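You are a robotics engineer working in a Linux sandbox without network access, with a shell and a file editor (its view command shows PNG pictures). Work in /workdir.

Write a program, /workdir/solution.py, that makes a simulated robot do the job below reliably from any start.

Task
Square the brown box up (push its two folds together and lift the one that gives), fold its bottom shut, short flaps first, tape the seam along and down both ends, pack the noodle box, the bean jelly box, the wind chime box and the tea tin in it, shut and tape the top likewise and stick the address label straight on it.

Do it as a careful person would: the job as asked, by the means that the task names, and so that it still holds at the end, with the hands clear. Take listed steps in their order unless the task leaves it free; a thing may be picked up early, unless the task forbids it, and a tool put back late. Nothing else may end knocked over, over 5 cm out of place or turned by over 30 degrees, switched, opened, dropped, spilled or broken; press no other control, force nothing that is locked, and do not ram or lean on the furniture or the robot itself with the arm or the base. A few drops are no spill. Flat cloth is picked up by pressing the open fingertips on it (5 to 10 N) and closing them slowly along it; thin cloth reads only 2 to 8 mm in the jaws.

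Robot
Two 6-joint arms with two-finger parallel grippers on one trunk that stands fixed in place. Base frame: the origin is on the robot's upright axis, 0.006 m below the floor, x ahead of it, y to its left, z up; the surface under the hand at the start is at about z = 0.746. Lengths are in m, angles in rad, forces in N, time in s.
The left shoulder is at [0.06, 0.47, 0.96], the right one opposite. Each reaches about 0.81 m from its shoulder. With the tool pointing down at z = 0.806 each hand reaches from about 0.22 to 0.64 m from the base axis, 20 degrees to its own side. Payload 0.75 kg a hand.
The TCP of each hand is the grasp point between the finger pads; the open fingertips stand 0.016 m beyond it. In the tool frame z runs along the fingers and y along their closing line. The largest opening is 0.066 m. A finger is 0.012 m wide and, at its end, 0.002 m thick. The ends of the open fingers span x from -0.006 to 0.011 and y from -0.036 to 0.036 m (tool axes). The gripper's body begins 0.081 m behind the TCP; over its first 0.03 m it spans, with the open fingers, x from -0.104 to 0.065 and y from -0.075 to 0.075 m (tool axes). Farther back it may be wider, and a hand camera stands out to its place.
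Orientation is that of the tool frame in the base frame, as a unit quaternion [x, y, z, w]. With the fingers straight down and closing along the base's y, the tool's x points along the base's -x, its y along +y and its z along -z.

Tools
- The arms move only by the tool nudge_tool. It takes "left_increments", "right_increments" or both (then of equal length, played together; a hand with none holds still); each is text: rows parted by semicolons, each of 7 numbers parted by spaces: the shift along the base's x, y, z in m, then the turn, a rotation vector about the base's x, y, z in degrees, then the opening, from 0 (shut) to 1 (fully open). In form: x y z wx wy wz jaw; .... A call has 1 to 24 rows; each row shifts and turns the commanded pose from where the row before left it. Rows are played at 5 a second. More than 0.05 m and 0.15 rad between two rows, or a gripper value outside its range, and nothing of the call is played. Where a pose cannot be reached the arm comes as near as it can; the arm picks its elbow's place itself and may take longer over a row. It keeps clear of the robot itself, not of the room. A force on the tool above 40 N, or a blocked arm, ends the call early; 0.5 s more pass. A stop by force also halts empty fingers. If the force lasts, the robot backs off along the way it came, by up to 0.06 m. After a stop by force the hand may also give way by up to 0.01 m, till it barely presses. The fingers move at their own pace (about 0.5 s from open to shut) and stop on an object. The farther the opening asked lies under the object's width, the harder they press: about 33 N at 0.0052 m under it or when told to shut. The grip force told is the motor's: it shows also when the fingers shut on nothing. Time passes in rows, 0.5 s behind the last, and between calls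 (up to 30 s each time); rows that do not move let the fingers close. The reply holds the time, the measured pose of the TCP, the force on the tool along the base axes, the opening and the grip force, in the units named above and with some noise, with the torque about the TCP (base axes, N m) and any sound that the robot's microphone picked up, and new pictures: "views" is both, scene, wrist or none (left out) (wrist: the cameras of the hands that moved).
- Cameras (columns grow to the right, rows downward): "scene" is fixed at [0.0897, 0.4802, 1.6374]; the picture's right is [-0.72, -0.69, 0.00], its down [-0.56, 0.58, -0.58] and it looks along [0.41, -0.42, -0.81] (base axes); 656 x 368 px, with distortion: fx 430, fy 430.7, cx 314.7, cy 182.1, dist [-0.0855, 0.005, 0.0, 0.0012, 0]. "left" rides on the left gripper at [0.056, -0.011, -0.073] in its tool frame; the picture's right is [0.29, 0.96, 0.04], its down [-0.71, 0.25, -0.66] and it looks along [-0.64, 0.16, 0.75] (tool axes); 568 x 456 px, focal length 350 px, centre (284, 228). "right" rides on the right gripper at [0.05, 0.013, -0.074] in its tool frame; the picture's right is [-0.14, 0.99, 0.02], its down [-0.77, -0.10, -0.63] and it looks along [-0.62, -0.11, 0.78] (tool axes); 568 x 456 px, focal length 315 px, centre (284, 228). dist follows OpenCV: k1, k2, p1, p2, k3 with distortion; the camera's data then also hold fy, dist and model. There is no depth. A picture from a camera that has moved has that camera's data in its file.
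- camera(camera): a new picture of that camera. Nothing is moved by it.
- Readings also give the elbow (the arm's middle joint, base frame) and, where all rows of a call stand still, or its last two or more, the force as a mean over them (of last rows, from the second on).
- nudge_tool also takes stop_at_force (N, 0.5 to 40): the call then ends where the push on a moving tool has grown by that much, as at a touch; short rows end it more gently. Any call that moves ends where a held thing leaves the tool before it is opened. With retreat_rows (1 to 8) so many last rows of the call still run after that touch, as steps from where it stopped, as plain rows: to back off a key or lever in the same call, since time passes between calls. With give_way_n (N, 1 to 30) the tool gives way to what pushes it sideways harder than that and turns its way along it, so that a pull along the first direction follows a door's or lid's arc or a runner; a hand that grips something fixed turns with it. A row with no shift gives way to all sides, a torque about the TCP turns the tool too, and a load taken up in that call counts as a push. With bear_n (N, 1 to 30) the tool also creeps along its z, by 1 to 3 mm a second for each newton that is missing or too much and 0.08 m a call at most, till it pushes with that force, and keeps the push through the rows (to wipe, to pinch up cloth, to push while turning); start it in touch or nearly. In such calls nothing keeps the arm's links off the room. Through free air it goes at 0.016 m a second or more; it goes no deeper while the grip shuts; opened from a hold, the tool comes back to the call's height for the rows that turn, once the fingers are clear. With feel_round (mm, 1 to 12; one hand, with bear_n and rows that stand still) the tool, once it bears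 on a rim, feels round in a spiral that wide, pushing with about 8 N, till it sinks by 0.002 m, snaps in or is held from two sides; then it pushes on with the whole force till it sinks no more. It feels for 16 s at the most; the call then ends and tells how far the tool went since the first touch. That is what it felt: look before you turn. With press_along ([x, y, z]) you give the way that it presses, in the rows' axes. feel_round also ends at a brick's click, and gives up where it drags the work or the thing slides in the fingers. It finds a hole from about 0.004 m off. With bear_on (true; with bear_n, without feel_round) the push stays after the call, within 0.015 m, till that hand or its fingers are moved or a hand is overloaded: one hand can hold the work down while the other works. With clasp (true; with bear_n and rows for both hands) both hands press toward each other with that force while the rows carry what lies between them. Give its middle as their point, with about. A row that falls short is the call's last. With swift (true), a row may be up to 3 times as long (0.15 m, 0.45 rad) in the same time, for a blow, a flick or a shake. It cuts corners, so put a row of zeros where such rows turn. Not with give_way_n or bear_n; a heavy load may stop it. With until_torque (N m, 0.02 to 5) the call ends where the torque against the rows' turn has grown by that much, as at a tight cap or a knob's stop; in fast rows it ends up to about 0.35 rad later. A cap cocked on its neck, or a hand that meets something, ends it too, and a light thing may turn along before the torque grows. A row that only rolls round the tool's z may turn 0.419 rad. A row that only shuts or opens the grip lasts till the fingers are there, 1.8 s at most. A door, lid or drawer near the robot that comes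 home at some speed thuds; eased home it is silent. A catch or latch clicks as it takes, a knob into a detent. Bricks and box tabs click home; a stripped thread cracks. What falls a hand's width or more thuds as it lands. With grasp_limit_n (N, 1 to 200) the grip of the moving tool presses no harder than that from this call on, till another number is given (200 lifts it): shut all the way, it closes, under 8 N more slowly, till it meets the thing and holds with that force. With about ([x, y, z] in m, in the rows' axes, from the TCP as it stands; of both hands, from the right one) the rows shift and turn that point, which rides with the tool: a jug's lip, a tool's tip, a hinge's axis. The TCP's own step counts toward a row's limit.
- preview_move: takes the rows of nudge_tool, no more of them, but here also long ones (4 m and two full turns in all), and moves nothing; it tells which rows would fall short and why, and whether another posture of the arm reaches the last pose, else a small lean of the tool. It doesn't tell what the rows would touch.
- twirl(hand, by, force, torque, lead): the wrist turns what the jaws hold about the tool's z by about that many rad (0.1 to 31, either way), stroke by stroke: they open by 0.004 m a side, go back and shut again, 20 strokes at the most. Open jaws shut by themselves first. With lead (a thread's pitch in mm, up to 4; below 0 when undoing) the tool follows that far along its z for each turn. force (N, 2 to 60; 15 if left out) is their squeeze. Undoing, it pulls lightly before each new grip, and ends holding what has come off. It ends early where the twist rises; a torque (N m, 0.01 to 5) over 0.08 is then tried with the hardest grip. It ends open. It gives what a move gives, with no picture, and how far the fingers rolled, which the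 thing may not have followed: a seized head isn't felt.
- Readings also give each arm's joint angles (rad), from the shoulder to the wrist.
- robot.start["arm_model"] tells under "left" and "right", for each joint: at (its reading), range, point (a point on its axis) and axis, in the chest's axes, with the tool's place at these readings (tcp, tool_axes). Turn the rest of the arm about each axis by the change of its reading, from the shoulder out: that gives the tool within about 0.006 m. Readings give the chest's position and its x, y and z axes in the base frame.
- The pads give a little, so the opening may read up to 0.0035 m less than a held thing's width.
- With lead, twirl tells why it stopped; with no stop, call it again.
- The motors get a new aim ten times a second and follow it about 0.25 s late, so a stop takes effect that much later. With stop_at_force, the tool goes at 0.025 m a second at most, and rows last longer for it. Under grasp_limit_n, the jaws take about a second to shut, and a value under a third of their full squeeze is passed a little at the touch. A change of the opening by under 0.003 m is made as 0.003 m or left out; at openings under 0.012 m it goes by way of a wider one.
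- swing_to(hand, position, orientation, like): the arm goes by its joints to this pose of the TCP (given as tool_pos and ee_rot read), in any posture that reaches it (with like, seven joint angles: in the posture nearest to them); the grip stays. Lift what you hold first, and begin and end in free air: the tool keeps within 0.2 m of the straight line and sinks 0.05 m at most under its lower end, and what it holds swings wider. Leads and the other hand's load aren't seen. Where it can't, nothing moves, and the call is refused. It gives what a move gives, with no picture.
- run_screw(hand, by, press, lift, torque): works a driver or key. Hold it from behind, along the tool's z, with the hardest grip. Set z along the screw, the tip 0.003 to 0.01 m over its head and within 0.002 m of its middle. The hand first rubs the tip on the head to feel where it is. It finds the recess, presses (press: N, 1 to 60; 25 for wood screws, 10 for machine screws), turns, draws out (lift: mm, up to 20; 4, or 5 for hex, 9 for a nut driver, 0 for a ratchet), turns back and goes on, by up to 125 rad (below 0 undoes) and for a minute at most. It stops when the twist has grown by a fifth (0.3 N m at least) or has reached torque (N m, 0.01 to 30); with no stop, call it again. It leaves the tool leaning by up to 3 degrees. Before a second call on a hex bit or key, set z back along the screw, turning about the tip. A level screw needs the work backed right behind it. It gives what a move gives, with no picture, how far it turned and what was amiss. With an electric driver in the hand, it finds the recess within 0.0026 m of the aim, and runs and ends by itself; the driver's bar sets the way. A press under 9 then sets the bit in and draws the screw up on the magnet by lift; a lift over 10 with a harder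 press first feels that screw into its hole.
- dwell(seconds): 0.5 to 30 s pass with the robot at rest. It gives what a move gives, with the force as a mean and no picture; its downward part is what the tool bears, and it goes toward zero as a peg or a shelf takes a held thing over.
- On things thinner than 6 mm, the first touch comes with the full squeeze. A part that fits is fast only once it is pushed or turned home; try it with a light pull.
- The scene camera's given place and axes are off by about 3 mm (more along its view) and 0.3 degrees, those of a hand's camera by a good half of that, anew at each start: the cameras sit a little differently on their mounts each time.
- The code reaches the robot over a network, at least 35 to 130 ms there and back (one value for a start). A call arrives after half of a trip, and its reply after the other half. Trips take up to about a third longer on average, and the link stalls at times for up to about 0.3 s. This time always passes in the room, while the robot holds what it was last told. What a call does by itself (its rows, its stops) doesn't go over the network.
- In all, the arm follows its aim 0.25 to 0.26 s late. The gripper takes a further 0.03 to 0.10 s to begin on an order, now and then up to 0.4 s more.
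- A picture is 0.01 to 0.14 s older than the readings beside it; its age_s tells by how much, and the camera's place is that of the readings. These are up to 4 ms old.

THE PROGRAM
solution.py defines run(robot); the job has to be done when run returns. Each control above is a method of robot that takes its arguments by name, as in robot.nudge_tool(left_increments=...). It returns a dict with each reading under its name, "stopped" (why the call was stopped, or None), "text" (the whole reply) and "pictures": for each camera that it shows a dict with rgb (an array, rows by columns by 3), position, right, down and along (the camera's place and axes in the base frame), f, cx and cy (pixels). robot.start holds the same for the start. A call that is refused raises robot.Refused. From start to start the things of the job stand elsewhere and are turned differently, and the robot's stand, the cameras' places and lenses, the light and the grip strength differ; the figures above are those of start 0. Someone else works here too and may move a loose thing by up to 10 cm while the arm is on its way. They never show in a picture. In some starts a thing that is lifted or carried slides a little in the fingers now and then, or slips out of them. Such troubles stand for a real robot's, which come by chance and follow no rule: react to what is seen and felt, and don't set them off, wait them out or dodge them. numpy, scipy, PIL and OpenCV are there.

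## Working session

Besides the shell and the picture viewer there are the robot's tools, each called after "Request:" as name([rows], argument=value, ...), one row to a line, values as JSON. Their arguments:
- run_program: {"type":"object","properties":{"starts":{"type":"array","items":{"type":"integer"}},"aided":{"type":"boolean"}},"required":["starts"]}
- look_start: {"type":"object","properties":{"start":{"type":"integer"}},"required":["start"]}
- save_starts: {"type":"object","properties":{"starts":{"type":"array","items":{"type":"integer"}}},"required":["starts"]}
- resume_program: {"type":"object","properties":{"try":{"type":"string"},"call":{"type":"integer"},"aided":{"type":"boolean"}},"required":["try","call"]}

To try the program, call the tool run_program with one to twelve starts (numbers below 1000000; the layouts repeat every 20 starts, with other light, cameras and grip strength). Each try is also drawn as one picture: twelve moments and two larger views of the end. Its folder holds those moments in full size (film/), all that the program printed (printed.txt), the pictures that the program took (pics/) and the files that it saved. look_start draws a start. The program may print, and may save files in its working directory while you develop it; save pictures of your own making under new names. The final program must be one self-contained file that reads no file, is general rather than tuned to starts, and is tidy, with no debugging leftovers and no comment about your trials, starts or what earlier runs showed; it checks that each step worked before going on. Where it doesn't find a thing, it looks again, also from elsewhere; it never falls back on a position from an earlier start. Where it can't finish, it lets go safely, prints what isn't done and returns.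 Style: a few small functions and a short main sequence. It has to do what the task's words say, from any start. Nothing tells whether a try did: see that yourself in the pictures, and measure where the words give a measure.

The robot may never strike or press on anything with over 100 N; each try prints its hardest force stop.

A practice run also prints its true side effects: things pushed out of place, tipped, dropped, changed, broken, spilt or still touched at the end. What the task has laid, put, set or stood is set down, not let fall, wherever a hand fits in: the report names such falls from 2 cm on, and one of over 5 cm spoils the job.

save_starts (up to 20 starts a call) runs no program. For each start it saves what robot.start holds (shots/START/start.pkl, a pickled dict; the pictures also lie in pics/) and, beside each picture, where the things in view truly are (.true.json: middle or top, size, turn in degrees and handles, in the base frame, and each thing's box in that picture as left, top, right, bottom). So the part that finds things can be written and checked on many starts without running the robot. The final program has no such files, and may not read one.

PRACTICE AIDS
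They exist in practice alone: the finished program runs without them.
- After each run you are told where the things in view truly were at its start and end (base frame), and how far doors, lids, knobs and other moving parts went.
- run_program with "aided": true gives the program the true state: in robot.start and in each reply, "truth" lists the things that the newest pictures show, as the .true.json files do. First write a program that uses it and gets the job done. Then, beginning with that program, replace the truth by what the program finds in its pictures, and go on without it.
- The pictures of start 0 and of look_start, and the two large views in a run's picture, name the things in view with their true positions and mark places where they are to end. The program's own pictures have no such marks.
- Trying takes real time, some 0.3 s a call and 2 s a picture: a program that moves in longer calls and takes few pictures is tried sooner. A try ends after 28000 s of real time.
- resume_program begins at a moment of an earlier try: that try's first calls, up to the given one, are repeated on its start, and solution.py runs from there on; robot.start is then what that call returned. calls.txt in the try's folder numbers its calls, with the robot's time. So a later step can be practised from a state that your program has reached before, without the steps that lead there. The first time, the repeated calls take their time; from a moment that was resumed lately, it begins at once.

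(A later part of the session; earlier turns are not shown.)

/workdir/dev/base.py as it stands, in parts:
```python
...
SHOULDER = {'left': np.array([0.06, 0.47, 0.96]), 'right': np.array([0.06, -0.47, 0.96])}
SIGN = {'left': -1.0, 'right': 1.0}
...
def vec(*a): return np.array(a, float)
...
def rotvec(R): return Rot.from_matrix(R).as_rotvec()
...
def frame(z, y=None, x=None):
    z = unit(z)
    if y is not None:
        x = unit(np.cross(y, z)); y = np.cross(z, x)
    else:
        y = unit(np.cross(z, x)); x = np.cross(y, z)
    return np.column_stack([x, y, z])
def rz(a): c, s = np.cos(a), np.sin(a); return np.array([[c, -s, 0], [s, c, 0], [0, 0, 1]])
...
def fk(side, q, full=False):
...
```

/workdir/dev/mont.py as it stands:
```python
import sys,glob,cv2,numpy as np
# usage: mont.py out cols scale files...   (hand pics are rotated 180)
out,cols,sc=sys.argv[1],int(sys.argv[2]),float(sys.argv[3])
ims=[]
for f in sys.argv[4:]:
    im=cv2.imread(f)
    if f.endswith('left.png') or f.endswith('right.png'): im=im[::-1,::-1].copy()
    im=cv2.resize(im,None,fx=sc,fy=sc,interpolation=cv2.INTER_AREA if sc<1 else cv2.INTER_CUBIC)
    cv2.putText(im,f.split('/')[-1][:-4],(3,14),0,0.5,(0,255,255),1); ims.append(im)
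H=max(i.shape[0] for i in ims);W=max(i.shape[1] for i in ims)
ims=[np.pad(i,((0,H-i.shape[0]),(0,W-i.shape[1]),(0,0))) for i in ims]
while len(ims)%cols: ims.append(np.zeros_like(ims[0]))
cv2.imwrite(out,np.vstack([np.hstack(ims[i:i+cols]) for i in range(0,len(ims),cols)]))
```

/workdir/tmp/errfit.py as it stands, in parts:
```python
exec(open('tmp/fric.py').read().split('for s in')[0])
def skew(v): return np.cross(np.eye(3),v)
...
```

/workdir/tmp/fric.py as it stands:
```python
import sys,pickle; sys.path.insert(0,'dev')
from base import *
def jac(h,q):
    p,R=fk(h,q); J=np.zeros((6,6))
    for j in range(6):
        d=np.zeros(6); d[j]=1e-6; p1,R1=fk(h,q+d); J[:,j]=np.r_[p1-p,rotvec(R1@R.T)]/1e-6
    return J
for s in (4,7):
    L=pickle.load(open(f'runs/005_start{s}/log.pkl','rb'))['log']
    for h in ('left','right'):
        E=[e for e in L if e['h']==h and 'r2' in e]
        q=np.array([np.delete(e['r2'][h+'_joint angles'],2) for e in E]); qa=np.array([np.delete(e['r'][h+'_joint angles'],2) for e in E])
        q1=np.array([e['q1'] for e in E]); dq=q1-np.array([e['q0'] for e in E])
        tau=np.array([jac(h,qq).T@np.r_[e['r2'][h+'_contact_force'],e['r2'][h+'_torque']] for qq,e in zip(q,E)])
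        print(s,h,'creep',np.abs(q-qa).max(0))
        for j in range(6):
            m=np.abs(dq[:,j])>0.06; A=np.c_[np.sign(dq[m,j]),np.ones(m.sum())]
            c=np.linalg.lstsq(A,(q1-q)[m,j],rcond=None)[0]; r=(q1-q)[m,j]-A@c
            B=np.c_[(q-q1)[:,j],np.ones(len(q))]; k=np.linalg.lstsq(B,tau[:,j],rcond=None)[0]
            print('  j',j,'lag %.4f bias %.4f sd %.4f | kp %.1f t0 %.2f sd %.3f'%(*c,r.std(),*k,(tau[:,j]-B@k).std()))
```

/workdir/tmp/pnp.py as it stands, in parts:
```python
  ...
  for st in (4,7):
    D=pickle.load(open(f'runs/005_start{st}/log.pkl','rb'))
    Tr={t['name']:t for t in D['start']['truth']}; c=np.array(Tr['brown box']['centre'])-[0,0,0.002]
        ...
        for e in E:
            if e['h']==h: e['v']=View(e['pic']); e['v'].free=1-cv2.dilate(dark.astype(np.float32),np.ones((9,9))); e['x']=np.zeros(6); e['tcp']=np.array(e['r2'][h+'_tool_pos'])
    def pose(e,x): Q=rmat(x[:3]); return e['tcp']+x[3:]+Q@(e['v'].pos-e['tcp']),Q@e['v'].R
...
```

Request:
run_program(starts=[7], aided=true)

```text
start 7: the program ran to its end; ended at 292 s after 237 calls; force stops 0; side effects: none; picture: runs/006_start7/film.png
truly, at the start (base frame, m): brown box middle [0.408, 0.0, 0.734], turned -92.0 degrees; noodle box middle [0.359, 0.19, 0.747], turned -71.0 degrees; brown box inside top [0.363, 0.002, 0.815], turned -92.0 degrees; bean jelly box middle [0.491, 0.348, 0.746], turned 104.0 degrees; wind chime box middle [0.297, 0.438, 0.758], turned -158.0 degrees; tea tin middle [0.269, -0.338, 0.766], turned -99.0 degrees; address label middle [0.567, 0.223, 0.807], turned -92.0 degrees; brown box back wall middle [0.401, -0.16, 0.743], turned to 178.0 degrees (shut 90.0, open 0.0); brown box back top flap middle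 [0.493, -0.164, 0.743], turned to 0.0 degrees (shut 90.0, open 0.0); brown box back bottom flap middle [0.31, -0.156, 0.743], turned to 0.0 degrees (shut 90.0, open 0.0); brown box left wall middle [0.409, 0.035, 0.74], turned to 2.0 degrees (shut 90.0, open 0.0); brown box front top flap middle [0.499, -0.004, 0.734], turned to 0.0 degrees (shut 90.0, open 0.0); brown box front bottom flap middle [0.317, 0.003, 0.734], turned to 0.0 degrees (shut 90.0, open 0.0); brown box left top flap middle [0.497, 0.031, 0.74], turned to 0.0 degrees (shut 90.0, open 0.0); brown box left bottom flap middle [0.322, 0.038, 0.74], turned to 0.0 degrees (shut 90.0, open 0.0); red tape gun middle [0.432, -0.417, 0.761], turned -4.0 degrees
truly, at the end (base frame, m): brown box middle [0.408, 0.0, 0.734], turned -92.0 degrees; noodle box middle [0.359, 0.19, 0.747], turned -71.0 degrees; brown box inside top [0.363, 0.002, 0.815], turned -92.0 degrees; bean jelly box middle [0.491, 0.348, 0.746], turned 104.0 degrees; wind chime box middle [0.297, 0.438, 0.758], turned -158.0 degrees; tea tin middle [0.269, -0.338, 0.766], turned -99.0 degrees; address label middle [0.567, 0.223, 0.807], turned -92.0 degrees; brown box back bottom flap middle [0.31, -0.156, 0.743], turned to 0.0 degrees (shut 90.0, open 0.0); brown box back wall middle [0.401, -0.16, 0.743], turned to 178.0 degrees (shut 90.0, open 0.0); brown box back top flap middle [0.493, -0.164, 0.743], turned to 0.0 degrees (shut 90.0, open 0.0); brown box left bottom flap middle [0.322, 0.038, 0.74], turned to 0.0 degrees (shut 90.0, open 0.0); red tape gun middle [0.432, -0.417, 0.761], turned -4.0 degrees; brown box left wall middle [0.409, 0.035, 0.74], turned to 2.0 degrees (shut 90.0, open 0.0); label feeder middle [0.593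, 0.222, 0.769], turned -92.0 degrees; brown box front bottom flap middle [0.317, 0.003, 0.734], turned to 0.0 degrees (shut 90.0, open 0.0); brown box left top flap middle [0.497, 0.031, 0.74], turned to 0.0 degrees (shut 90.0, open 0.0)
truly, parts that move: brown box back wall turns from 90 (shut) to 0 (open) degrees: 178 at the start, 178 to 178 on the way, 178 at the end; brown box back top flap turns from 90 (shut) to 0 (open) degrees: 0 at the start, 0 to 0 on the way, 0 at the end; brown box back bottom flap turns from 90 (shut) to 0 (open) degrees: 0 at the start, 0 to 0 on the way, 0 at the end; brown box left wall turns from 90 (shut) to 0 (open) degrees: 2 at the start, 2 to 2 on the way, 2 at the end; brown box front top flap turns from 90 (shut) to 0 (open) degrees: 0 at the start, 0 to 0 on the way, 0 at the end; brown box front bottom flap turns from 90 (shut) to 0 (open) degrees: 0 at the start, 0 to 0 on the way, 0 at the end; brown box left top flap turns from 90 (shut) to 0 (open) degrees: 0 at the start, 0 to 0 on the way, 0 at the end; brown box left bottom flap turns from 90 (shut) to 0 (open) degrees: 0 at the start, 0 to 0 on the way, 0 at the end
```

```bash
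cd /workdir; cat > tmp/f3.py <<'EOF'
import sys,pickle,glob; sys.path.insert(0,'dev')
from base import *
L=pickle.load(open(sorted(glob.glob('runs/*/log.pkl'))[-1],'rb'))
for h in ('right',):
  for k in range(3):
    S=L[k*79:(k+1)*79]
    print('go',((np.delete(S[0][2][h+'_joint angles'],2)-S[0][1])*1000).round())
    for j in range(6):
        e=np.array([(np.delete(r[h+'_joint angles'],2)-q)*1000 for t,q,r in S if t==j]).round().astype(int)
        print(j,e[:,j],'others',e.min(0),e.max(0))
EOF
python3 tmp/f3.py
```

```text
go [  1.  23. -24.   0.  18.  11.]
0 [-8 -5 -2 -3 -2 -6 -4 -4  1 -8 -7  1 -1] others [ -8  14 -14   7  10  -9] [  1  17 -12  12  15   2]
1 [-15  -3   7  17  22  21  21  21  23 -16 -14  21  21] others [ -4 -16 -14   7  10  -3] [ -3  23 -12  11  20   2]
2 [-23 -13  -5  -6  -6  -8  -5  -5 -12 -11  -8   2   0] others [ -4  12 -23   5  11  -2] [-4 17  2  9 20  4]
3 [ 1  8 14 12  8  8 14 11  8 -4  3  9  7] others [ -6  12 -12  -4  11  -2] [-3 12 -5 14 16  9]
4 [ 7 17 15 23 23 19 16 16 21  7  9 23 18] others [ -3  12 -12   2   7  -2] [  1  12 -12   9  23  12]
5 [ 1 13 16 19 13 16 16 14 11  1  1 12 12] others [  1  12 -12   2  15   1] [  1  12 -12   5  18  19]
go [-10.   1. -20.  38.  35. -26.]
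0 [ -9  -4  -5  -5  -6  -4  -5  -5  -6 -12 -11  -5  -5] others [-12   3 -23  31  23 -35] [ -4   6 -21  38  30 -26]
1 [-8  7 17 27 37 43 48 46 50 -8 -7 46 46] others [-10  -8 -34  31  18 -40] [ -5  50 -16  38  35 -30]
2 [-29 -17 -18 -22 -24 -28 -23 -23 -38 -36 -32 -25 -25] others [-10  39 -38  33  23 -37] [ -8  41 -17  36  38 -33]
3 [24 30 37 34 41 39 38 38 42 24 25 36 36] others [ -8  39 -30  24  28 -39] [ -7  39 -25  42  33 -26]
4 [33 34 42 35 41 30 37 33 35 24 26 37 33] others [ -7  39 -32  31  24 -35] [ -7  39 -30  36  42 -30]
5 [-32 -34 -38 -35 -34 -33 -30 -30 -35 -37 -37 -26 -30] others [ -8  39 -30  33  25 -38] [ -7  39 -25  38  31 -26]
go [ -4.  13. -22.  -1.  31.  13.]
0 [ -6  -5  -4  -6  -5  -3   0   0  -9 -10  -6   1   0] others [-10   7 -17  -1  17   3] [  1   9 -13   8  26  15]
1 [-11   1  11  16  15  15  14  11  18 -19 -18  14  11] others [-11 -19 -15  -1  22   1] [ -6  18 -13   6  27  13]
2 [-17  -7  -1  -6  -9 -11  -6  -8 -13 -26 -21  -4  -6] others [-18   4 -26  -3  26   1] [-9  7 -1  8 36 11]
3 [ 0  1  4 11  0 -2 -1 -1  6 -5 -3 13  9] others [-14   4 -11  -5  20   1] [-7  4 -8 13 29 11]
4 [18 24 33 29 33 26 33 33 31 11 11 24 24] others [-11   4 -11  -5  11   1] [ -6   4 -11   6  33  15]
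5 [ 5 14 11 14 16  0 10 10 12  0  2 10 10] others [ -9   4 -11  -5  17   0] [ -6   4 -11   8  24  16]
```

```bash
cd /workdir; cat > tmp/f4.py <<'EOF'
exec(open('tmp/fric.py').read().split('for s in')[0])
from scipy.optimize import least_squares
for st in (4,7):
  D=pickle.load(open(f'runs/005_start{st}/log.pkl','rb'))
  for h in ('left','right'):
    E=[e for e in D['log'] if e['h']==h and 'r2' in e]
    rows=[]
    for e in E:
        p1,R1=fk(h,e['q1']); p=np.array(e['r2'][h+'_tool_pos']);R=Rot.from_quat(e['r2'][h+'_ee_rot']).as_matrix()
        rows.append((jac(h,e['q1']),e['q1'],e['q1']-e['q0'],np.r_[p-p1,rotvec(R@R1.T)]))
    qs=np.delete(D['start'][h+'_joint angles'],2)
    def res(x):
        o=[]
        for J,q,dq,y in rows:
            m=J@(-x[:6]*np.clip(dq/0.03,-1,1))+np.repeat(x[6:8],3)*np.linalg.solve(J.T,x[8:14]-q)+x[14:20]
            o.append((m-y)*np.repeat([1000,200],3))
        return np.r_[np.concatenate(o),(x[8:14]-qs)*0.3]
    s=least_squares(res,np.r_[np.zeros(6),0,0.01,qs,np.zeros(6)],loss='soft_l1')
    print(st,h,'d',(s.x[:6]*1000).round(1),'w',s.x[6:8],'qn',s.x[8:14].round(2),'qs',qs.round(2),'c',(s.x[14:]*1000).round(1),'rms',s.fun[:-6].reshape(-1,6).std(0).round(1))
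EOF
python3 tmp/f4.py
```

```text
4 left d [ 1.2 16.   7.9 -0.3  6.4  4.4] w [-0.0001 -0.0041] qn [3.92 2.98 1.82 1.78 2.32 0.85] qs [ 0.47 -0.16  1.94 -0.    1.37  0.47] c [-0.6 -0.3 -8.5 18.9 20.8  1.9] rms [0.8 1.  2.  1.  1.3 0.6]
4 right d [ 2.4 18.3  9.5 -0.4  5.4  4.4] w [ 0.0001 -0.0056] qn [ 0.32  0.65 -1.66  2.08  0.61  2.29] qs [0.98 0.67 0.79 0.   1.7  0.98] c [ -2.4  -3.6  -2.4 -11.8  38.1  -4.1] rms [1.  0.9 3.7 1.2 2.2 0.7]
7 left d [ 3.2 15.5  7.   0.9  7.9  2.8] w [ 0.0002 -0.0059] qn [2.06 0.13 0.01 0.91 2.61 0.82] qs [0.69 0.05 1.43 0.   1.68 0.69] c [-1.5  3.9 -8.3 28.7 24.3  1.8] rms [1.  1.  2.7 1.  2.  0.6]
7 right d [ 3.1 14.4  8.   4.9  4.8  5.9] w [ 0.0002 -0.004 ] qn [-1.   -6.59 -4.09  5.14  2.99  4.99] qs [0.83 0.6  1.02 0.   1.54 0.83] c [  0.4  -1.5  -1.7  -2.8  29.9 -17.6] rms [1.6 1.3 1.6 1.2 2.1 0.8]
```

```bash
cd /workdir; cat > tmp/f5.py <<'EOF'
exec(open('tmp/fric.py').read().split('for s in')[0])
d=vec(3,16,8,5,6,5)*1e-3
for st,h in ((4,'right'),(7,'left')):
    D=pickle.load(open(f'runs/005_start{st}/log.pkl','rb'))
    E=[e for e in D['log'] if e['h']==h and 'r2' in e]
    for i,e in sorted(enumerate(E),key=lambda e:e[1]['q1'][2]):
        p1,R1=fk(h,e['q1']-d*np.clip((e['q1']-e['q0'])/0.03,-1,1)); p=np.array(e['r2'][h+'_tool_pos']);R=Rot.from_quat(e['r2'][h+'_ee_rot']).as_matrix()
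        B=rz(SIGN[h]*e['q1'][0])
        print(i,e['q1'].round(1),(B.T@(p-p1)*1000).round().astype(int),(B.T@rotvec(R@R1.T)*1000).round().astype(int),int(np.sign(e['q1'][1]-e['q0'][1])))
EOF
python3 tmp/f5.py
```

```text
2 [0.5 0.8 0.7 0.5 1.6 0.3] [-2  0 -3] [ 10  14 -11] 1
11 [ 0.3  0.5  1.   0.5  1.6 -1. ] [0 0 0] [19 35  6] 1
16 [0.8 0.4 1.  0.1 1.5 0.4] [-1  1 -1] [13  6  5] 1
20 [ 1.2  0.6  1.1 -0.3  1.3  1.1] [-2  0 -1] [-2  6  7] 1
14 [0.4 0.4 1.1 0.6 1.6 0.2] [ 0 -1  0] [21 17 -5] 1
17 [ 0.4  0.4  1.2  0.5  1.5 -1. ] [-1 -2 13] [22  6  4] -1
5 [ 1.   0.5  1.3 -0.3  1.1  0.3] [-3  2 -2] [25 16  2] 1
8 [ 0.6  0.5  1.4  0.6  1.1 -0.4] [-3 -2 -2] [15 19  6] 1
1 [0.2 0.5 1.4 0.9 1.3 0. ] [-1 -1  1] [ 13  20 -13] 1
6 [0.7 0.3 1.5 0.4 1.  0.6] [ 0 -1 -4] [ 7 13 -7] -1
13 [ 0.9  0.4  1.6 -0.   0.8  1.2] [ -2  -1 -11] [-5 21  0] -1
21 [ 1.2  0.5  1.6 -0.7  0.9  0.2] [-3  0 -3] [23 31 16] -1
0 [ 0.8  0.2  1.6  0.1  1.1 -0.1] [-1  1  1] [21 13  8] 1
12 [0.5 0.4 1.6 0.7 0.9 0.5] [-1 -1 -3] [  6   6 -14] -1
7 [ 0.6  0.4  1.6  0.7  0.9 -0.3] [-2 -1  0] [16  9 -3] 1
19 [ 0.4  0.4  1.6  0.7  1.  -0.7] [-1 -2  3] [18 12 -2] 1
18 [ 0.5  0.   1.7  0.4  1.1 -1.1] [ 1 -2  1] [17 35 10] -1
10 [0.8 0.3 1.7 0.2 0.6 0.7] [-4  0 -1] [6 3 1] 1
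4 [ 1.   0.3  1.7 -0.4  0.7 -0.4] [-2  1  0] [24 32 12] 1
9 [ 1.   0.3  1.8 -0.4  0.6  1.4] [-3  0 -3] [-3  3  4] -1
15 [ 1.1  0.1  1.9 -0.3  0.6  1.2] [-1  0  0] [-3  2  6] -1
3 [ 0.6 -0.   1.9  0.2  0.8 -1.2] [ 0 -1  3] [11 32 16] -1
13 [ 1.3  0.7  0.7 -0.2  1.6  0.3] [-2  0 -6] [-6 14 -2] 1
16 [ 0.8  0.7  0.8  0.3  1.6 -0.8] [-1  0 -7] [-21  31  -6] 1
14 [0.6 0.8 0.9 0.7 1.4 1.1] [ -2   2 -12] [ 7 27 21] 1
4 [ 1.3  0.8  1.  -0.3  1.2  0.9] [-2 -2 -9] [ 3 11 -1] 1
19 [ 1.4  0.7  1.  -0.5  1.5 -0.1] [-2 -1 -5] [-21  19  -7] 1
6 [0.9 0.6 1.  0.3 1.3 0.5] [ -2  -1 -10] [-1 15  2] 1
12 [ 1.2  0.4  1.1 -0.1  1.5  0.2] [ 0  1 -6] [-6 15 -6] 1
17 [ 0.7  0.6  1.1  0.4  1.4 -0.9] [ -3   2 -12] [-19  36  -2] -1
8 [ 1.2  0.5  1.1 -0.1  1.2  1.3] [-1  1 -8] [12 19  4] 1
15 [1.1 0.4 1.2 0.  1.2 1. ] [ 0  2 -9] [ 9 16  1] -1
9 [ 1.2  0.6  1.2 -0.3  1.1  0.8] [-3  0 -8] [ 0 12 -6] 1
3 [ 1.4  0.4  1.3 -0.5  1.3  0.3] [-2 -1 -7] [-10  17  -4] 1
10 [ 1.3  0.6  1.4 -0.5  1.   0.5] [-3 -1 -5] [ -8  14 -13] 1
1 [ 1.3  0.2  1.5 -0.2  1.2  0.6] [-1 -1 -4] [ 1 10  2] 1
5 [1.  0.3 1.6 0.2 0.7 0.7] [-3 -1 -9] [-3 16  7] -1
2 [ 0.5  0.3  1.7  0.8  1.2 -0.4] [-1  3 -3] [-8 14  6] 1
7 [ 0.8  0.2  1.7  0.3  0.8 -0.7] [-4 -1 -7] [-15  24   0] -1
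20 [ 0.8  0.2  1.8  0.5  0.9 -0.1] [-2  0 -5] [-7  9  3] -1
21 [ 1.2  0.1  2.  -0.2  0.6  0.3] [-4  0 -3] [-8  7 -5] -1
0 [ 0.7  0.1  2.   0.9  0.7 -0.2] [-4  1 -4] [-8  9  5] 1
11 [0.8 0.2 2.  1.1 0.6 0.3] [-2  0 -5] [ 9 12 12] -1
18 [ 1.4 -0.1  2.  -0.5  0.9  0.2] [-2  0  0] [-18   6 -11] -1
```

```bash
cd /workdir; cat > tmp/f4.py <<'EOF'
exec(open('tmp/fric.py').read().split('for s in')[0])
from scipy.optimize import least_squares
for st in (4,7):
  D=pickle.load(open(f'runs/005_start{st}/log.pkl','rb'))
  for h in ('left','right'):
    E=[e for e in D['log'] if e['h']==h and 'r2' in e]
    rows=[]
    for e in E:
        p1,R1=fk(h,e['q1']); p=np.array(e['r2'][h+'_tool_pos']);R=Rot.from_quat(e['r2'][h+'_ee_rot']).as_matrix()
        rows.append((jac(h,e['q1']),R1,e['q1']-e['q0'],np.r_[p-p1,rotvec(R@R1.T)]))
    R0=Rot.from_quat(D['start'][h+'_ee_rot']).as_matrix()
    def res(x):
        o=[]
        for J,R,dq,y in rows:
            m=J@(-x[:6]*np.clip(dq/0.03,-1,1)+x[6:12])+np.r_[x[12:15],R@x[15:18]]
            o.append((m-y)*np.repeat([1000,200],3))
        return np.r_[np.concatenate(o),x[6:]*30]
    s=least_squares(res,np.zeros(18),loss='soft_l1'); x=(s.x*1000).round().astype(int)
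    print(st,h,'d',x[:6],'bias',x[6:12],'p0',x[12:15],'r0',x[15:],'start tilt',(rotvec(R0.T@frame(-Z,y=Y))*1000).round(),'rms',s.fun[:-12].reshape(-1,6).std(0).round(1))
EOF
python3 tmp/f4.py
```

```text
4 left d [ 3 17  8  4  3  4] bias [-1 28  1  0  1  0] p0 [-1  0  5] r0 [  7 -15   0] start tilt [ 6. -8.  0.] rms [0.6 0.5 1.6 0.9 0.5 0.6]
4 right d [ 2 19  9  2  5  2] bias [ 0 29  1  1 -3 -1] p0 [-1 -2 13] r0 [-17 -11  -1] start tilt [-14.  -8.   2.] rms [0.6 0.6 3.5 0.8 1.4 0.4]
7 left d [ 4 17  7  4  4  2] bias [ 0 37 -3 -1 -1  1] p0 [-2  3 11] r0 [ 14 -17  -1] start tilt [  6. -10.   0.] rms [0.8 0.9 1.6 0.7 0.8 0.6]
7 right d [ 3 15  7  3  4  3] bias [ 1 22  2  1 -2  1] p0 [ 1  0 12] r0 [-14 -15   1] start tilt [-12. -10.   2.] rms [0.9 0.9 1.4 0.7 0.5 0.5]
```

```bash
cd /workdir; cat > tmp/f6.py <<'EOF'
exec(open('tmp/fric.py').read().split('for s in')[0])
from scipy.optimize import least_squares
D=pickle.load(open(f'runs/005_start7/log.pkl','rb')); L=pickle.load(open('runs/006_start7/log.pkl','rb'))
for h in ('left','right'):
    S=[(e['q1'],e['q1']-e['q0'],e['r2']) for e in D['log'] if e['h']==h and 'r2' in e]
    lead=np.zeros(6); qp=np.delete(D['start'][h+'_joint angles'],2); d=vec(3,16,7,4,4,3)*1e-3
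    S=[(q,np.clip(dq/0.03,-1,1),r) for q,dq,r in S]
    for i,(t,q,r) in enumerate(L):
        lead=np.clip(lead+q-qp,-d,d); qp=q
        if i%3==0: S.append((q,lead/d,r))
    rows=[]
    for q,l,r in S:
        p1,R1,el,wr=fk(h,q,True); p=np.array(r[h+'_tool_pos']);R=Rot.from_quat(r[h+'_ee_rot']).as_matrix(); J=jac(h,q)
        rad=rz(SIGN[h]*q[0])@X
        rows.append((J,R1,l,np.r_[p-p1,rotvec(R@R1.T)],(el-SHOULDER[h])@rad,(wr-el)@rad,(p1-wr)@rad))
    def res(x):
        o=[]
        for J,R,l,y,a,b,c in rows:
            sag=vec(0,x[6]*a+x[7]*b+x[8]*c+x[18],x[9]*b,-x[10]*J[2,3],-x[11]*J[2,4])
            m=J@(-x[:6]*l+sag)+np.r_[x[12:15],R@x[15:18]]
            o.append((m-y)*np.repeat([1000,200],3))
        return np.r_[np.concatenate(o),x[6:]*10]
    s=least_squares(res,np.zeros(19),loss='soft_l1'); x=(s.x*1000).round().astype(int)
    print(h,'d',x[:6],'sag',x[6:12],x[18],'p0',x[12:15],'r0',x[15:18],'rms',s.fun[:-13].reshape(-1,6).std(0).round(1))
EOF
python3 tmp/f6.py
```

```text
Traceback (most recent call last):
  File "/workdir/tmp/f6.py", line 23, in <module>
    s=least_squares(res,np.zeros(19),loss='soft_l1'); x=(s.x*1000).round().astype(int)
  File "/workdir/tmp/f6.py", line 20, in res
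    m=J@(-x[:6]*l+sag)+np.r_[x[12:15],R@x[15:18]]
         ~~~~~~~~^~~~
ValueError: operands could not be broadcast together with shapes (6,) (5,) 
```

```bash
cd /workdir; sed -i 's/-x\[11\]\*J\[2,4\])/-x[11]*J[2,4],0)/' tmp/f6.py; python3 tmp/f6.py 2>&1 | tail -3
```

```text
left d [ 2 16  3  0  2  2] sag [83 30 36 22 48 18] -6 p0 [0 1 6] r0 [  9 -11   0] rms [0.9 0.9 2.  0.7 1.  0.6]
right d [ 1 16  2  1  1  2] sag [92 30 17 24 39 18] -5 p0 [ 1  0 11] r0 [-15 -13   0] rms [0.9 1.1 2.1 0.7 1.1 0.7]
```

```bash
mkdir -p /workdir/src; cd /workdir; cat > src/a_geom.py <<'EOF'
import itertools

import cv2
import numpy as np
from scipy.ndimage import gaussian_filter1d
from scipy.optimize import least_squares
from scipy.spatial.transform import Rotation

# ---------------------------------------------------------------- geometry

X, Y, Z = np.eye(3)


class Trouble(Exception):
    """A step did not work."""


def vec(*values):
    return np.array(values, float)


def norm(v):
    return float(np.linalg.norm(v))


def unit(v):
    return np.asarray(v, float) / norm(v)


def rot(rotation_vector):
    return cv2.Rodrigues(np.asarray(rotation_vector, float))[0]


def rotvec(R):
    return Rotation.from_matrix(R[:3, :3]).as_rotvec()


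def pose(p=(0, 0, 0), R=np.eye(3)):
    T = np.eye(4)
    T[:3, :3], T[:3, 3] = R, p
    return T


def shift(*p):
    return pose(np.ravel(p))


def turn(axis, degrees, about=(0, 0, 0)):
    R = rot(unit(axis) * np.radians(degrees))
    return pose(about - R @ np.asarray(about, float), R)


def flat(x, y, z, yaw):
    """The pose of a thing that lies level, turned by yaw degrees."""
    return shift(x, y, z) @ turn(Z, yaw)


def yaw_of(T):
    return float(np.degrees(np.arctan2(T[1, 0], T[0, 0])))


def wrap(degrees, period=360):
    return (degrees + period / 2) % period - period / 2


def inv(T):
    return pose(-T[:3, :3].T @ T[:3, 3], T[:3, :3].T)


def apply(T, points):
    return np.asarray(points, float) @ T[:3, :3].T + T[:3, 3]


def pointing(p, z, y):
    """The pose at p with its z axis along z and its y axis as near to y as can be."""
    z = unit(z)
    x = unit(np.cross(y, z))
    return pose(p, np.column_stack([x, np.cross(z, x), z]))


def blend(A, B, t):
    return pose(A[:3, 3] * (1 - t) + B[:3, 3] * t, rot(rotvec(B @ inv(A)) * t) @ A[:3, :3])


def apart(A, B):
    """Distance and angle between two poses."""
    return norm(A[:3, 3] - B[:3, 3]), norm(rotvec(B @ inv(A)))


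def sin(degrees):
    return np.sin(np.radians(degrees))


def cos(degrees):
    return np.cos(np.radians(degrees))


EOF
cat > src/b_arm.py <<'EOF'
# ---------------------------------------------------------------- arms

UPPER_ARM, FOREARM, HAND, CRANK = 0.3059, 0.300, 0.200, 0.1965
JOINT_LOW = vec(-3.0, -1.78, 0.06, -3.0, -1.8, -3.0)
JOINT_HIGH = vec(3.0, 1.19, 3.05, 3.0, 2.15, 3.0)
FRICTION = vec(0.002, 0.016, 0.005, 0.002, 0.003, 0.003)
FULL_OPENING = 0.066
TIP = shift(0.002, 0, 0.016)


class Arm:
    """Kinematics and state of one arm. Joint angles are the true ones unless named otherwise."""

    def __init__(self, name, start):
        self.name = name
        self.sign = -1.0 if name == "left" else 1.0
        self.shoulder = np.add(start["chest position"], start["arm_model"][name]["point"][1])
        self.offset = np.zeros(6)  # true joint angles less their readings
        self.trim = np.zeros(6)  # lasting difference between reading and command
        self.lead = np.zeros(6)  # how far the command runs ahead to overcome friction
        self.jaw = 1.0
        self.read(start)
        self.goal = self.q
        self.command = self.fk(self.reading)

    def read(self, reply):
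        self.reading = np.delete(reply[self.name + "_joint angles"], 2)
        self.width = reply[self.name + "_gripper_width"]
        self.force = vec(*reply[self.name + "_contact_force"])

    @property
    def q(self):
        return self.reading + self.offset

    @property
    def at(self):
        """Where the tool is."""
        return self.fk(self.q)

    @property
    def aim(self):
        """Where the tool was last sent."""
        return self.fk(self.goal)

    def links(self, q):
        """Elbow, wrist and tool pose."""
        base = rot(Z * self.sign * q[0])
        elbow = self.shoulder + (base @ rot(Y * (q[1] + CRANK)))[:, 2] * UPPER_ARM
        fore = base @ rot(Y * (q[1] + q[2]))
        wrist = elbow + fore[:, 2] * FOREARM
        R = fore @ rot(Z * self.sign * q[3]) @ rot(Y * q[4]) @ rot(Z * self.sign * q[5])
        return elbow, wrist, pose(wrist + R[:, 2] * HAND, R)

    def fk(self, q):
        return self.links(q)[2]

    def postures(self, T):
        """All joint angles that put the tool at T."""
        w = T[:3, 3] - T[:3, 2] * HAND - self.shoulder
        d = norm(w)
        if not 0.12 < d < UPPER_ARM + FOREARM - 0.006:
            return []
        yaw, lean = np.arctan2(w[1], w[0]), np.arctan2(np.hypot(w[0], w[1]), w[2])
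        upper = lean - np.arccos((UPPER_ARM ** 2 + d * d - FOREARM ** 2) / (2 * UPPER_ARM * d)) - CRANK
        fore = lean + np.arccos((FOREARM ** 2 + d * d - UPPER_ARM ** 2) / (2 * FOREARM * d))
        M = (rot(Z * yaw) @ rot(Y * fore)).T @ T[:3, :3]
        both = [vec(self.sign * yaw, upper, fore - upper, self.sign * np.arctan2(k * M[1, 2], k * M[0, 2]),
                    k * np.arccos(np.clip(M[2, 2], -1, 1)), self.sign * np.arctan2(k * M[2, 1], -k * M[2, 0]))
                for k in (1, -1)]
        return [q for q in both if np.all(JOINT_LOW < q - self.offset) and np.all(q - self.offset < JOINT_HIGH)]

    def ik(self, T, near):
        found = self.postures(T)
        if not found:
            raise Trouble(f"the {self.name} hand cannot reach {T[:3, 3].round(3)}")
        return min(found, key=lambda q: np.abs(q - near).sum())

    def sag(self, q):
        """How far the joints give under the arm's own weight."""
        elbow, wrist, T = self.links(q)
        out = rot(Z * self.sign * q[0]) @ X
        hand, fore = T[:3, 3] - wrist, unit(wrist - elbow)
        pitch_axis = T[:3, :3] @ rot(-Z * self.sign * q[5]) @ Y
        a, b, c = (elbow - self.shoulder) @ out, (wrist - elbow) @ out, hand @ out
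        return vec(0, 0.088 * a + 0.03 * b + 0.025 * c - 0.005, 0.023 * b,
                   -0.044 * self.sign * np.cross(fore, hand)[2], -0.018 * np.cross(pitch_axis, hand)[2], 0)

    def step_to(self, q):
        """Make q the goal and return the command that brings the arm there."""
        self.lead = np.clip(self.lead + 4 * (q - self.goal), -FRICTION, FRICTION)
        self.goal = q
        return self.fk(q - self.offset + self.lead - self.sag(q) - self.trim)


def row_text(A, B, jaw):
    return " ".join(f"{v:.6f}" for v in (*(B - A)[:3, 3], *np.degrees(rotvec(B @ inv(A))), jaw))


class Motion:
    """Moves both arms."""

    def __init__(self, robot, start):
        self.robot = robot
        self.left, self.right = self.arms = Arm("left", start), Arm("right", start)
        self.reply = start

    def other(self, arm):
        return self.right if arm is self.left else self.left

    def take(self, reply):
        self.reply = reply
        for arm in self.arms:
            arm.read(reply)

    def swing(self, arm, q):
        """Go to q through free air; this also makes the commanded pose known."""
        T = arm.step_to(q)
        self.take(self.robot.swing_to(hand=arm.name, position=T[:3, 3].tolist(),
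                                      orientation=Rotation.from_matrix(T[:3, :3]).as_quat().tolist(),
                                      like=np.insert(q - arm.offset, 2, 0).tolist()))
        arm.command = T

    def play(self, paths, **options):
        """Follow joint paths of equal length, one for each arm that moves."""
        rows = {arm: [] for arm in paths}
        for step in zip(*paths.values()):
            targets = {arm: arm.step_to(q) for arm, q in zip(paths, step)}
            parts = max(int(max(vec(*apart(arm.command, T)) / (0.048, 0.145))) + 1 for arm, T in targets.items())
            for arm, T in targets.items():
                way = [blend(arm.command, T, k / parts) for k in range(parts + 1)]
                rows[arm] += [row_text(A, B, arm.jaw) for A, B in zip(way, way[1:])]
                arm.command = T
        count = len(next(iter(rows.values())))
        for chunk in np.array_split(np.arange(count), (count + 23) // 24):
            texts = {arm.name + "_increments": ";".join(rows[arm][k] for k in chunk) for arm in paths}
            self.take(self.robot.nudge_tool(**texts, **options))
            if self.reply["stopped"] or "short" in self.reply["text"]:
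                raise Trouble(f"a move was cut short: {self.reply['stopped']}")

    def plan(self, ways, speed=0.12, start=None):
        """Joint paths along straight lines through the given poses, the arms keeping in step."""
        paths = {arm: [(start or {}).get(arm, arm.goal)] for arm in ways}
        for targets in zip(*ways.values()):
            legs = {arm: (arm.fk(paths[arm][-1]), T) for arm, T in zip(ways, targets)}
            parts = max(int(max(vec(*apart(*leg)) / (speed / 5, min(speed * 1.2, 0.13)))) + 1 for leg in legs.values())
            for arm, leg in legs.items():
                for k in range(parts):
                    q = arm.ik(blend(*leg, (k + 1) / parts), paths[arm][-1])
                    if np.abs(q - paths[arm][-1]).max() > 0.6:
                        raise Trouble(f"the {arm.name} wrist would flip")
                    paths[arm].append(q)
        return {arm: path[1:] for arm, path in paths.items()}

    def move(self, ways, speed=0.12):
        self.play(self.plan(ways, speed))

    def go(self, arm, *way, speed=0.12):
        self.move({arm: way}, speed)

    def by_joints(self, goals, speed=0.2):
        parts = 1
        for arm, q in goals.items():
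            way = [arm.fk(k) for k in np.linspace(arm.goal, q, 9)]
            longest = np.max([apart(A, B) for A, B in zip(way, way[1:])], axis=0) * 8
            parts = max(parts, *(longest / (speed / 5, 0.14)), np.abs(q - arm.goal).max() / 0.2)
        self.play({arm: np.linspace(arm.goal, q, int(parts) + 2)[1:] for arm, q in goals.items()})

    def settle(self, *arms):
        """In free air, take out what is left between goal and reading."""
        for _ in range(3):
            off = [arm for arm in arms if max(vec(*apart(arm.at, arm.aim)) / (0.0015, 0.008)) > 1]
            if not off:
                return
            for arm in off:
                error = arm.q - arm.goal
                arm.trim = arm.trim + 0.8 * error
                arm.lead = np.clip(arm.lead - 4 * error, -FRICTION, FRICTION)
            self.play({arm: [arm.goal] for arm in off})

    def set_jaw(self, arm, width, force=None, rows=1):
        arm.jaw = float(np.clip(width / FULL_OPENING, 0, 1))
        self.play({arm: [arm.goal] * rows}, **({"grasp_limit_n": force} if force else {}))


EOF
cat > dev/lab.py <<'EOF'
"""Development helpers: loads src/*.py into this namespace, logs, truth."""
import glob, pickle, sys, traceback
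for _f in sorted(glob.glob('/workdir/src/*.py')):
    exec(compile(open(_f).read(), _f, 'exec'))
np.set_printoptions(precision=3, suppress=True, linewidth=200)
_log = None
def log(*a):
    global _log
    if _log is None: _log = open('log.txt', 'a')
    print(*a, file=_log, flush=True)
STD = ('clock','left_','right_','chest','left joints','right joints')
class Spy:
    """Counts calls and logs anything unusual in replies."""
    def __init__(s, robot, n=0): s._r = robot; s.n = n; s.start = robot.start; s.Refused = robot.Refused; s.truth = {}
    def __getattr__(s, name):
        def call(**kw):
            s.n += 1
            r = getattr(s._r, name)(**kw)
            extra = [l for l in r['text'].split('\n') if not l.startswith(STD) and l != 'taken']
            if extra or r['stopped']: log('  #', s.n, name, r['stopped'], extra)
            if r['pictures'] and 'truth' in r: s.fresh = {t['name']: t for t in r['truth']}; s.truth.update(s.fresh)
            return r
        return call
def box_state(spy, cams=('scene',)):
    T = {}
    for c in cams: spy.camera(camera=c); T.update(spy.fresh)
    s = ' '.join(''.join(w[0] for w in n.split()[2:]) + '=%.0f' % t['now'] for n, t in sorted(T.items(), key=lambda k: k[0].split()[::-1]) if 'now' in t)
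    b = T.get('brown box'); i = T.get('brown box inside')
    return f"[{spy.n}] {s} | " + (f"{b['centre']} {b['yaw']} {b['tilt']}" if b else '') + (f" in {i['top']} {i['yaw']}" if i else '')
def err(arm): return ((arm.at - arm.aim)[:3, 3] * 1000).round(1)
EOF
cat > solution.py <<'EOF'
import sys; sys.path.insert(0,'/workdir/dev')
from lab import *
def tip(B,p,z,y): return B@pointing(p,z,y)@inv(TIP)
def run(robot):
    spy=Spy(robot); m=Motion(spy,robot.start); L,R=m.arms
    L.offset=vec(-0.2,-0.1,0.1,0,0.6,-1.1)*0.03; R.offset=vec(0.1,0.1,-0.1,0,-0.3,1.2)*0.03
    for a in m.arms:
        m.swing(a,vec(0.3,-0.3,1.9,0,1.4,0.3)); log(a.name,err(a),a.q-a.goal)
    B=flat(0.408,0.0,0.732,-92.3)
    def lp(u,w,t): return tip(B,(u,0,w),(sin(t),0,-cos(t)),Y)
    def rp(u,w,t): return tip(B,(u,0,w),(-sin(t),0,-cos(t)),-Y)
    m.by_joints({L:L.ik(lp(-0.135,0.1,15),L.goal),R:R.ik(rp(0.295,0.1,25),R.goal)}); log(err(L),err(R))
    m.move({L:[lp(-0.135,0.03,15)],R:[rp(0.295,0.03,25)]}); log(err(L),err(R))
    m.settle(L,R); log(spy.n,err(L),err(R),L.trim,R.trim)
    m.move({L:[lp(-0.135,0.003,15)],R:[rp(0.295,0.004,25)]},0.05); log(err(L),err(R))
    log(box_state(spy,('scene','left','right')))
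    def arc(a,push=0.004): return rp(0.115+(0.16+0.006-push)*cos(a)+0.004*sin(a),0.002+(0.16-push)*sin(a)*(1-0.12*min(a,90)/90),25)
    m.move({L:[lp(-0.120,0.003,15)],R:[arc(1)]},0.03); log(err(L),err(R),L.force,R.force)
    log(box_state(spy,('scene','left','right')))
    for a0,a1 in ((2,10),(10,30),(30,60),(60,90)):
        m.go(R,*[arc(a) for a in np.linspace(a0,a1,5)[1:]],speed=0.04); log(a1,err(L),err(R),L.force,R.force)
        log(box_state(spy))
    m.go(R,rp(0.20,0.14,25),speed=0.04); log(box_state(spy))
    m.go(R,rp(0.30,0.14,25),speed=0.04); log(box_state(spy))
    spy.dwell(seconds=10); log(box_state(spy,('scene','left','right')))
EOF
cat > last.sh <<'EOF'
#!/bin/bash
ls -d /workdir/runs/* | tail -1
EOF
chmod +x last.sh
```

```text
(no output)
```

Request:
run_program(starts=[7], aided=true)

```text
start 7: the program ran to its end; ended at 40 s after 29 calls; force stops 0; side effects: none; picture: runs/007_start7/film.png
truly, at the start (base frame, m): brown box middle [0.408, 0.0, 0.734], turned -92.0 degrees; noodle box middle [0.359, 0.19, 0.747], turned -71.0 degrees; brown box inside top [0.363, 0.002, 0.815], turned -92.0 degrees; bean jelly box middle [0.491, 0.348, 0.746], turned 104.0 degrees; wind chime box middle [0.297, 0.438, 0.758], turned -158.0 degrees; tea tin middle [0.269, -0.338, 0.766], turned -99.0 degrees; address label middle [0.567, 0.223, 0.807], turned -92.0 degrees; brown box back wall middle [0.401, -0.16, 0.743], turned to 178.0 degrees (shut 90.0, open 0.0); brown box back top flap middle [0.493, -0.164, 0.743], turned to 0.0 degrees (shut 90.0, open 0.0); brown box back bottom flap middle [0.31, -0.156, 0.743], turned to 0.0 degrees (shut 90.0, open 0.0); brown box left wall middle [0.409, 0.035, 0.74], turned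 to 2.0 degrees (shut 90.0, open 0.0); brown box front top flap middle [0.499, -0.004, 0.734], turned to 0.0 degrees (shut 90.0, open 0.0); brown box front bottom flap middle [0.317, 0.003, 0.734], turned to 0.0 degrees (shut 90.0, open 0.0); brown box left top flap middle [0.497, 0.031, 0.74], turned to 0.0 degrees (shut 90.0, open 0.0); brown box left bottom flap middle [0.322, 0.038, 0.74], turned to 0.0 degrees (shut 90.0, open 0.0); red tape gun middle [0.432, -0.417, 0.761], turned -4.0 degrees
truly, at the end (base frame, m): brown box middle [0.408, 0.0, 0.734], turned -92.0 degrees; noodle box middle [0.359, 0.19, 0.747], turned -71.0 degrees; brown box inside top [0.363, 0.002, 0.815], turned -92.0 degrees; bean jelly box middle [0.491, 0.348, 0.746], turned 104.0 degrees; wind chime box middle [0.297, 0.438, 0.758], turned -158.0 degrees; tea tin middle [0.269, -0.338, 0.766], turned -99.0 degrees; address label middle [0.567, 0.223, 0.807], turned -92.0 degrees; brown box left wall middle [0.409, 0.035, 0.74], turned to 2.0 degrees (shut 90.0, open 0.0); brown box left top flap middle [0.497, 0.031, 0.74], turned to 0.0 degrees (shut 90.0, open 0.0); brown box left bottom flap middle [0.322, 0.038, 0.74], turned to 0.0 degrees (shut 90.0, open 0.0); brown box front top flap middle [0.499, -0.004, 0.734], turned to 0.0 degrees (shut 90.0, open 0.0); brown box front bottom flap middle [0.317, 0.003, 0.734], turned to 0.0 degrees (shut 90.0, open 0.0); red tape gun middle [0.432, -0.417, 0.761], turned -4.0 degrees; brown box right wall middle [0.4, -0.195, 0.736], turned to 2.0 degrees (shut 90.0, open 0.0); label feeder middle [0.593, 0.222, 0.769], turned -92.0 degrees; brown box back wall middle [0.401, -0.16, 0.743], turned to 178.0 degrees (shut 90.0, open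 0.0)
truly, parts that move: brown box back wall turns from 90 (shut) to 0 (open) degrees: 178 at the start, 178 to 178 on the way, 178 at the end; brown box back top flap turns from 90 (shut) to 0 (open) degrees: 0 at the start, 0 to 0 on the way, 0 at the end; brown box back bottom flap turns from 90 (shut) to 0 (open) degrees: 0 at the start, 0 to 0 on the way, 0 at the end; brown box left wall turns from 90 (shut) to 0 (open) degrees: 2 at the start, 2 to 2 on the way, 2 at the end; brown box front top flap turns from 90 (shut) to 0 (open) degrees: 0 at the start, 0 to 0 on the way, 0 at the end; brown box front bottom flap turns from 90 (shut) to 0 (open) degrees: 0 at the start, 0 to 0 on the way, 0 at the end; brown box left top flap turns from 90 (shut) to 0 (open) degrees: 0 at the start, 0 to 0 on the way, 0 at the end; brown box left bottom flap turns from 90 (shut) to 0 (open) degrees: 0 at the start, 0 to 0 on the way, 0 at the end
```

```bash
cd /workdir; D=$(./last.sh); cat $D/log.txt; python3 dev/mont.py tmp/a.png 4 0.6 $(ls $D/pics/*.png | tail -n +7)
```

```text
left [ 2.1 -1.  -1. ] [ 0.003  0.013 -0.009 -0.003  0.004 -0.001]
right [ 1.9  0.9 -0.8] [ 0.001  0.012 -0.009  0.     0.005 -0.002]
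[ 0.2  0.6 -0.8] [ 1.9  0.7 -0.2]
[ 0.7 -0.4  1.5] [-0.2 -0.5  0.1]
5 [ 0.4 -1.4 -0.4] [-0.2 -0.3 -0.5] [-0.    -0.    -0.005 -0.002  0.007 -0.002] [0. 0. 0. 0. 0. 0.]
[-1.2  0.1  0.5] [-0.  -1.   0.6]
[9] bbf=0 fbf=0 lbf=0 btf=0 ftf=0 ltf=0 bw=178 lw=2 rw=2 | [0.408, 0.0, 0.734] -92.0 0 in [0.363, 0.002, 0.815] -92.0
[2.8 5.5 0.4] [-1.2 -1.4 -1.5] [-12.4  15.9   9.7] [-7.7 -3.2  6.4]
[13] bbf=0 lbf=0 rbf=-0 btf=0 ftf=0 ltf=0 rtf=-0 bw=178 lw=2 rw=2 | [0.408, 0.0, 0.734] -92.0 0 in [0.363, 0.002, 0.815] -92.0
10 [3.5 5.  0.9] [-1.7 -1.1 -3.3] [-10.4  14.1   8.5] [ 1.3 -0.3 -9.2]
[15] lbf=0 rbf=-0 ftf=0 ltf=0 rtf=-0 bw=178 lw=2 rw=2 | [0.408, 0.0, 0.734] -92.0 0 in [0.363, 0.002, 0.815] -92.0
30 [3.5 5.  0.9] [-1.  -0.8 -2.3] [-12.   14.8   7.3] [-1.5 -1.6 -8.8]
[17] bbf=0 lbf=0 rbf=-0 ftf=0 ltf=0 rtf=-0 bw=178 lw=2 rw=2 | [0.408, 0.0, 0.734] -92.0 0 in [0.363, 0.002, 0.815] -92.0
60 [3.5 5.  0.9] [-0.3 -1.4 -2.7] [-11.5  13.5   7.4] [-5.4 -3.3 -4.4]
[19] fbf=0 lbf=0 rbf=-0 ftf=0 ltf=0 rtf=-0 bw=178 lw=2 rw=2 | [0.408, 0.0, 0.734] -92.0 0 in [0.363, 0.002, 0.815] -92.0
90 [3.5 5.  0.9] [ 1.4 -1.  -1.4] [-9.6 13.7  8.1] [-11.6  -8.7   0.6]
[21] bbf=0 fbf=0 lbf=0 btf=0 ftf=0 ltf=0 bw=178 lw=2 rw=2 | [0.408, 0.0, 0.734] -92.0 0 in [0.363, 0.002, 0.815] -92.0
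[23] fbf=0 lbf=0 rbf=-0 ftf=0 ltf=0 rtf=-0 bw=178 lw=2 rw=2 | [0.408, 0.0, 0.734] -92.0 0 in [0.363, 0.002, 0.815] -92.0
[25] fbf=0 lbf=0 ftf=0 ltf=0 bw=178 lw=2 rw=2 | [0.408, 0.0, 0.734] -92.0 0 in [0.363, 0.002, 0.815] -92.0
[29] fbf=0 lbf=0 ftf=0 ltf=0 bw=178 lw=2 rw=2 | [0.408, 0.0, 0.734] -92.0 0 in [0.363, 0.002, 0.815] -92.0
```

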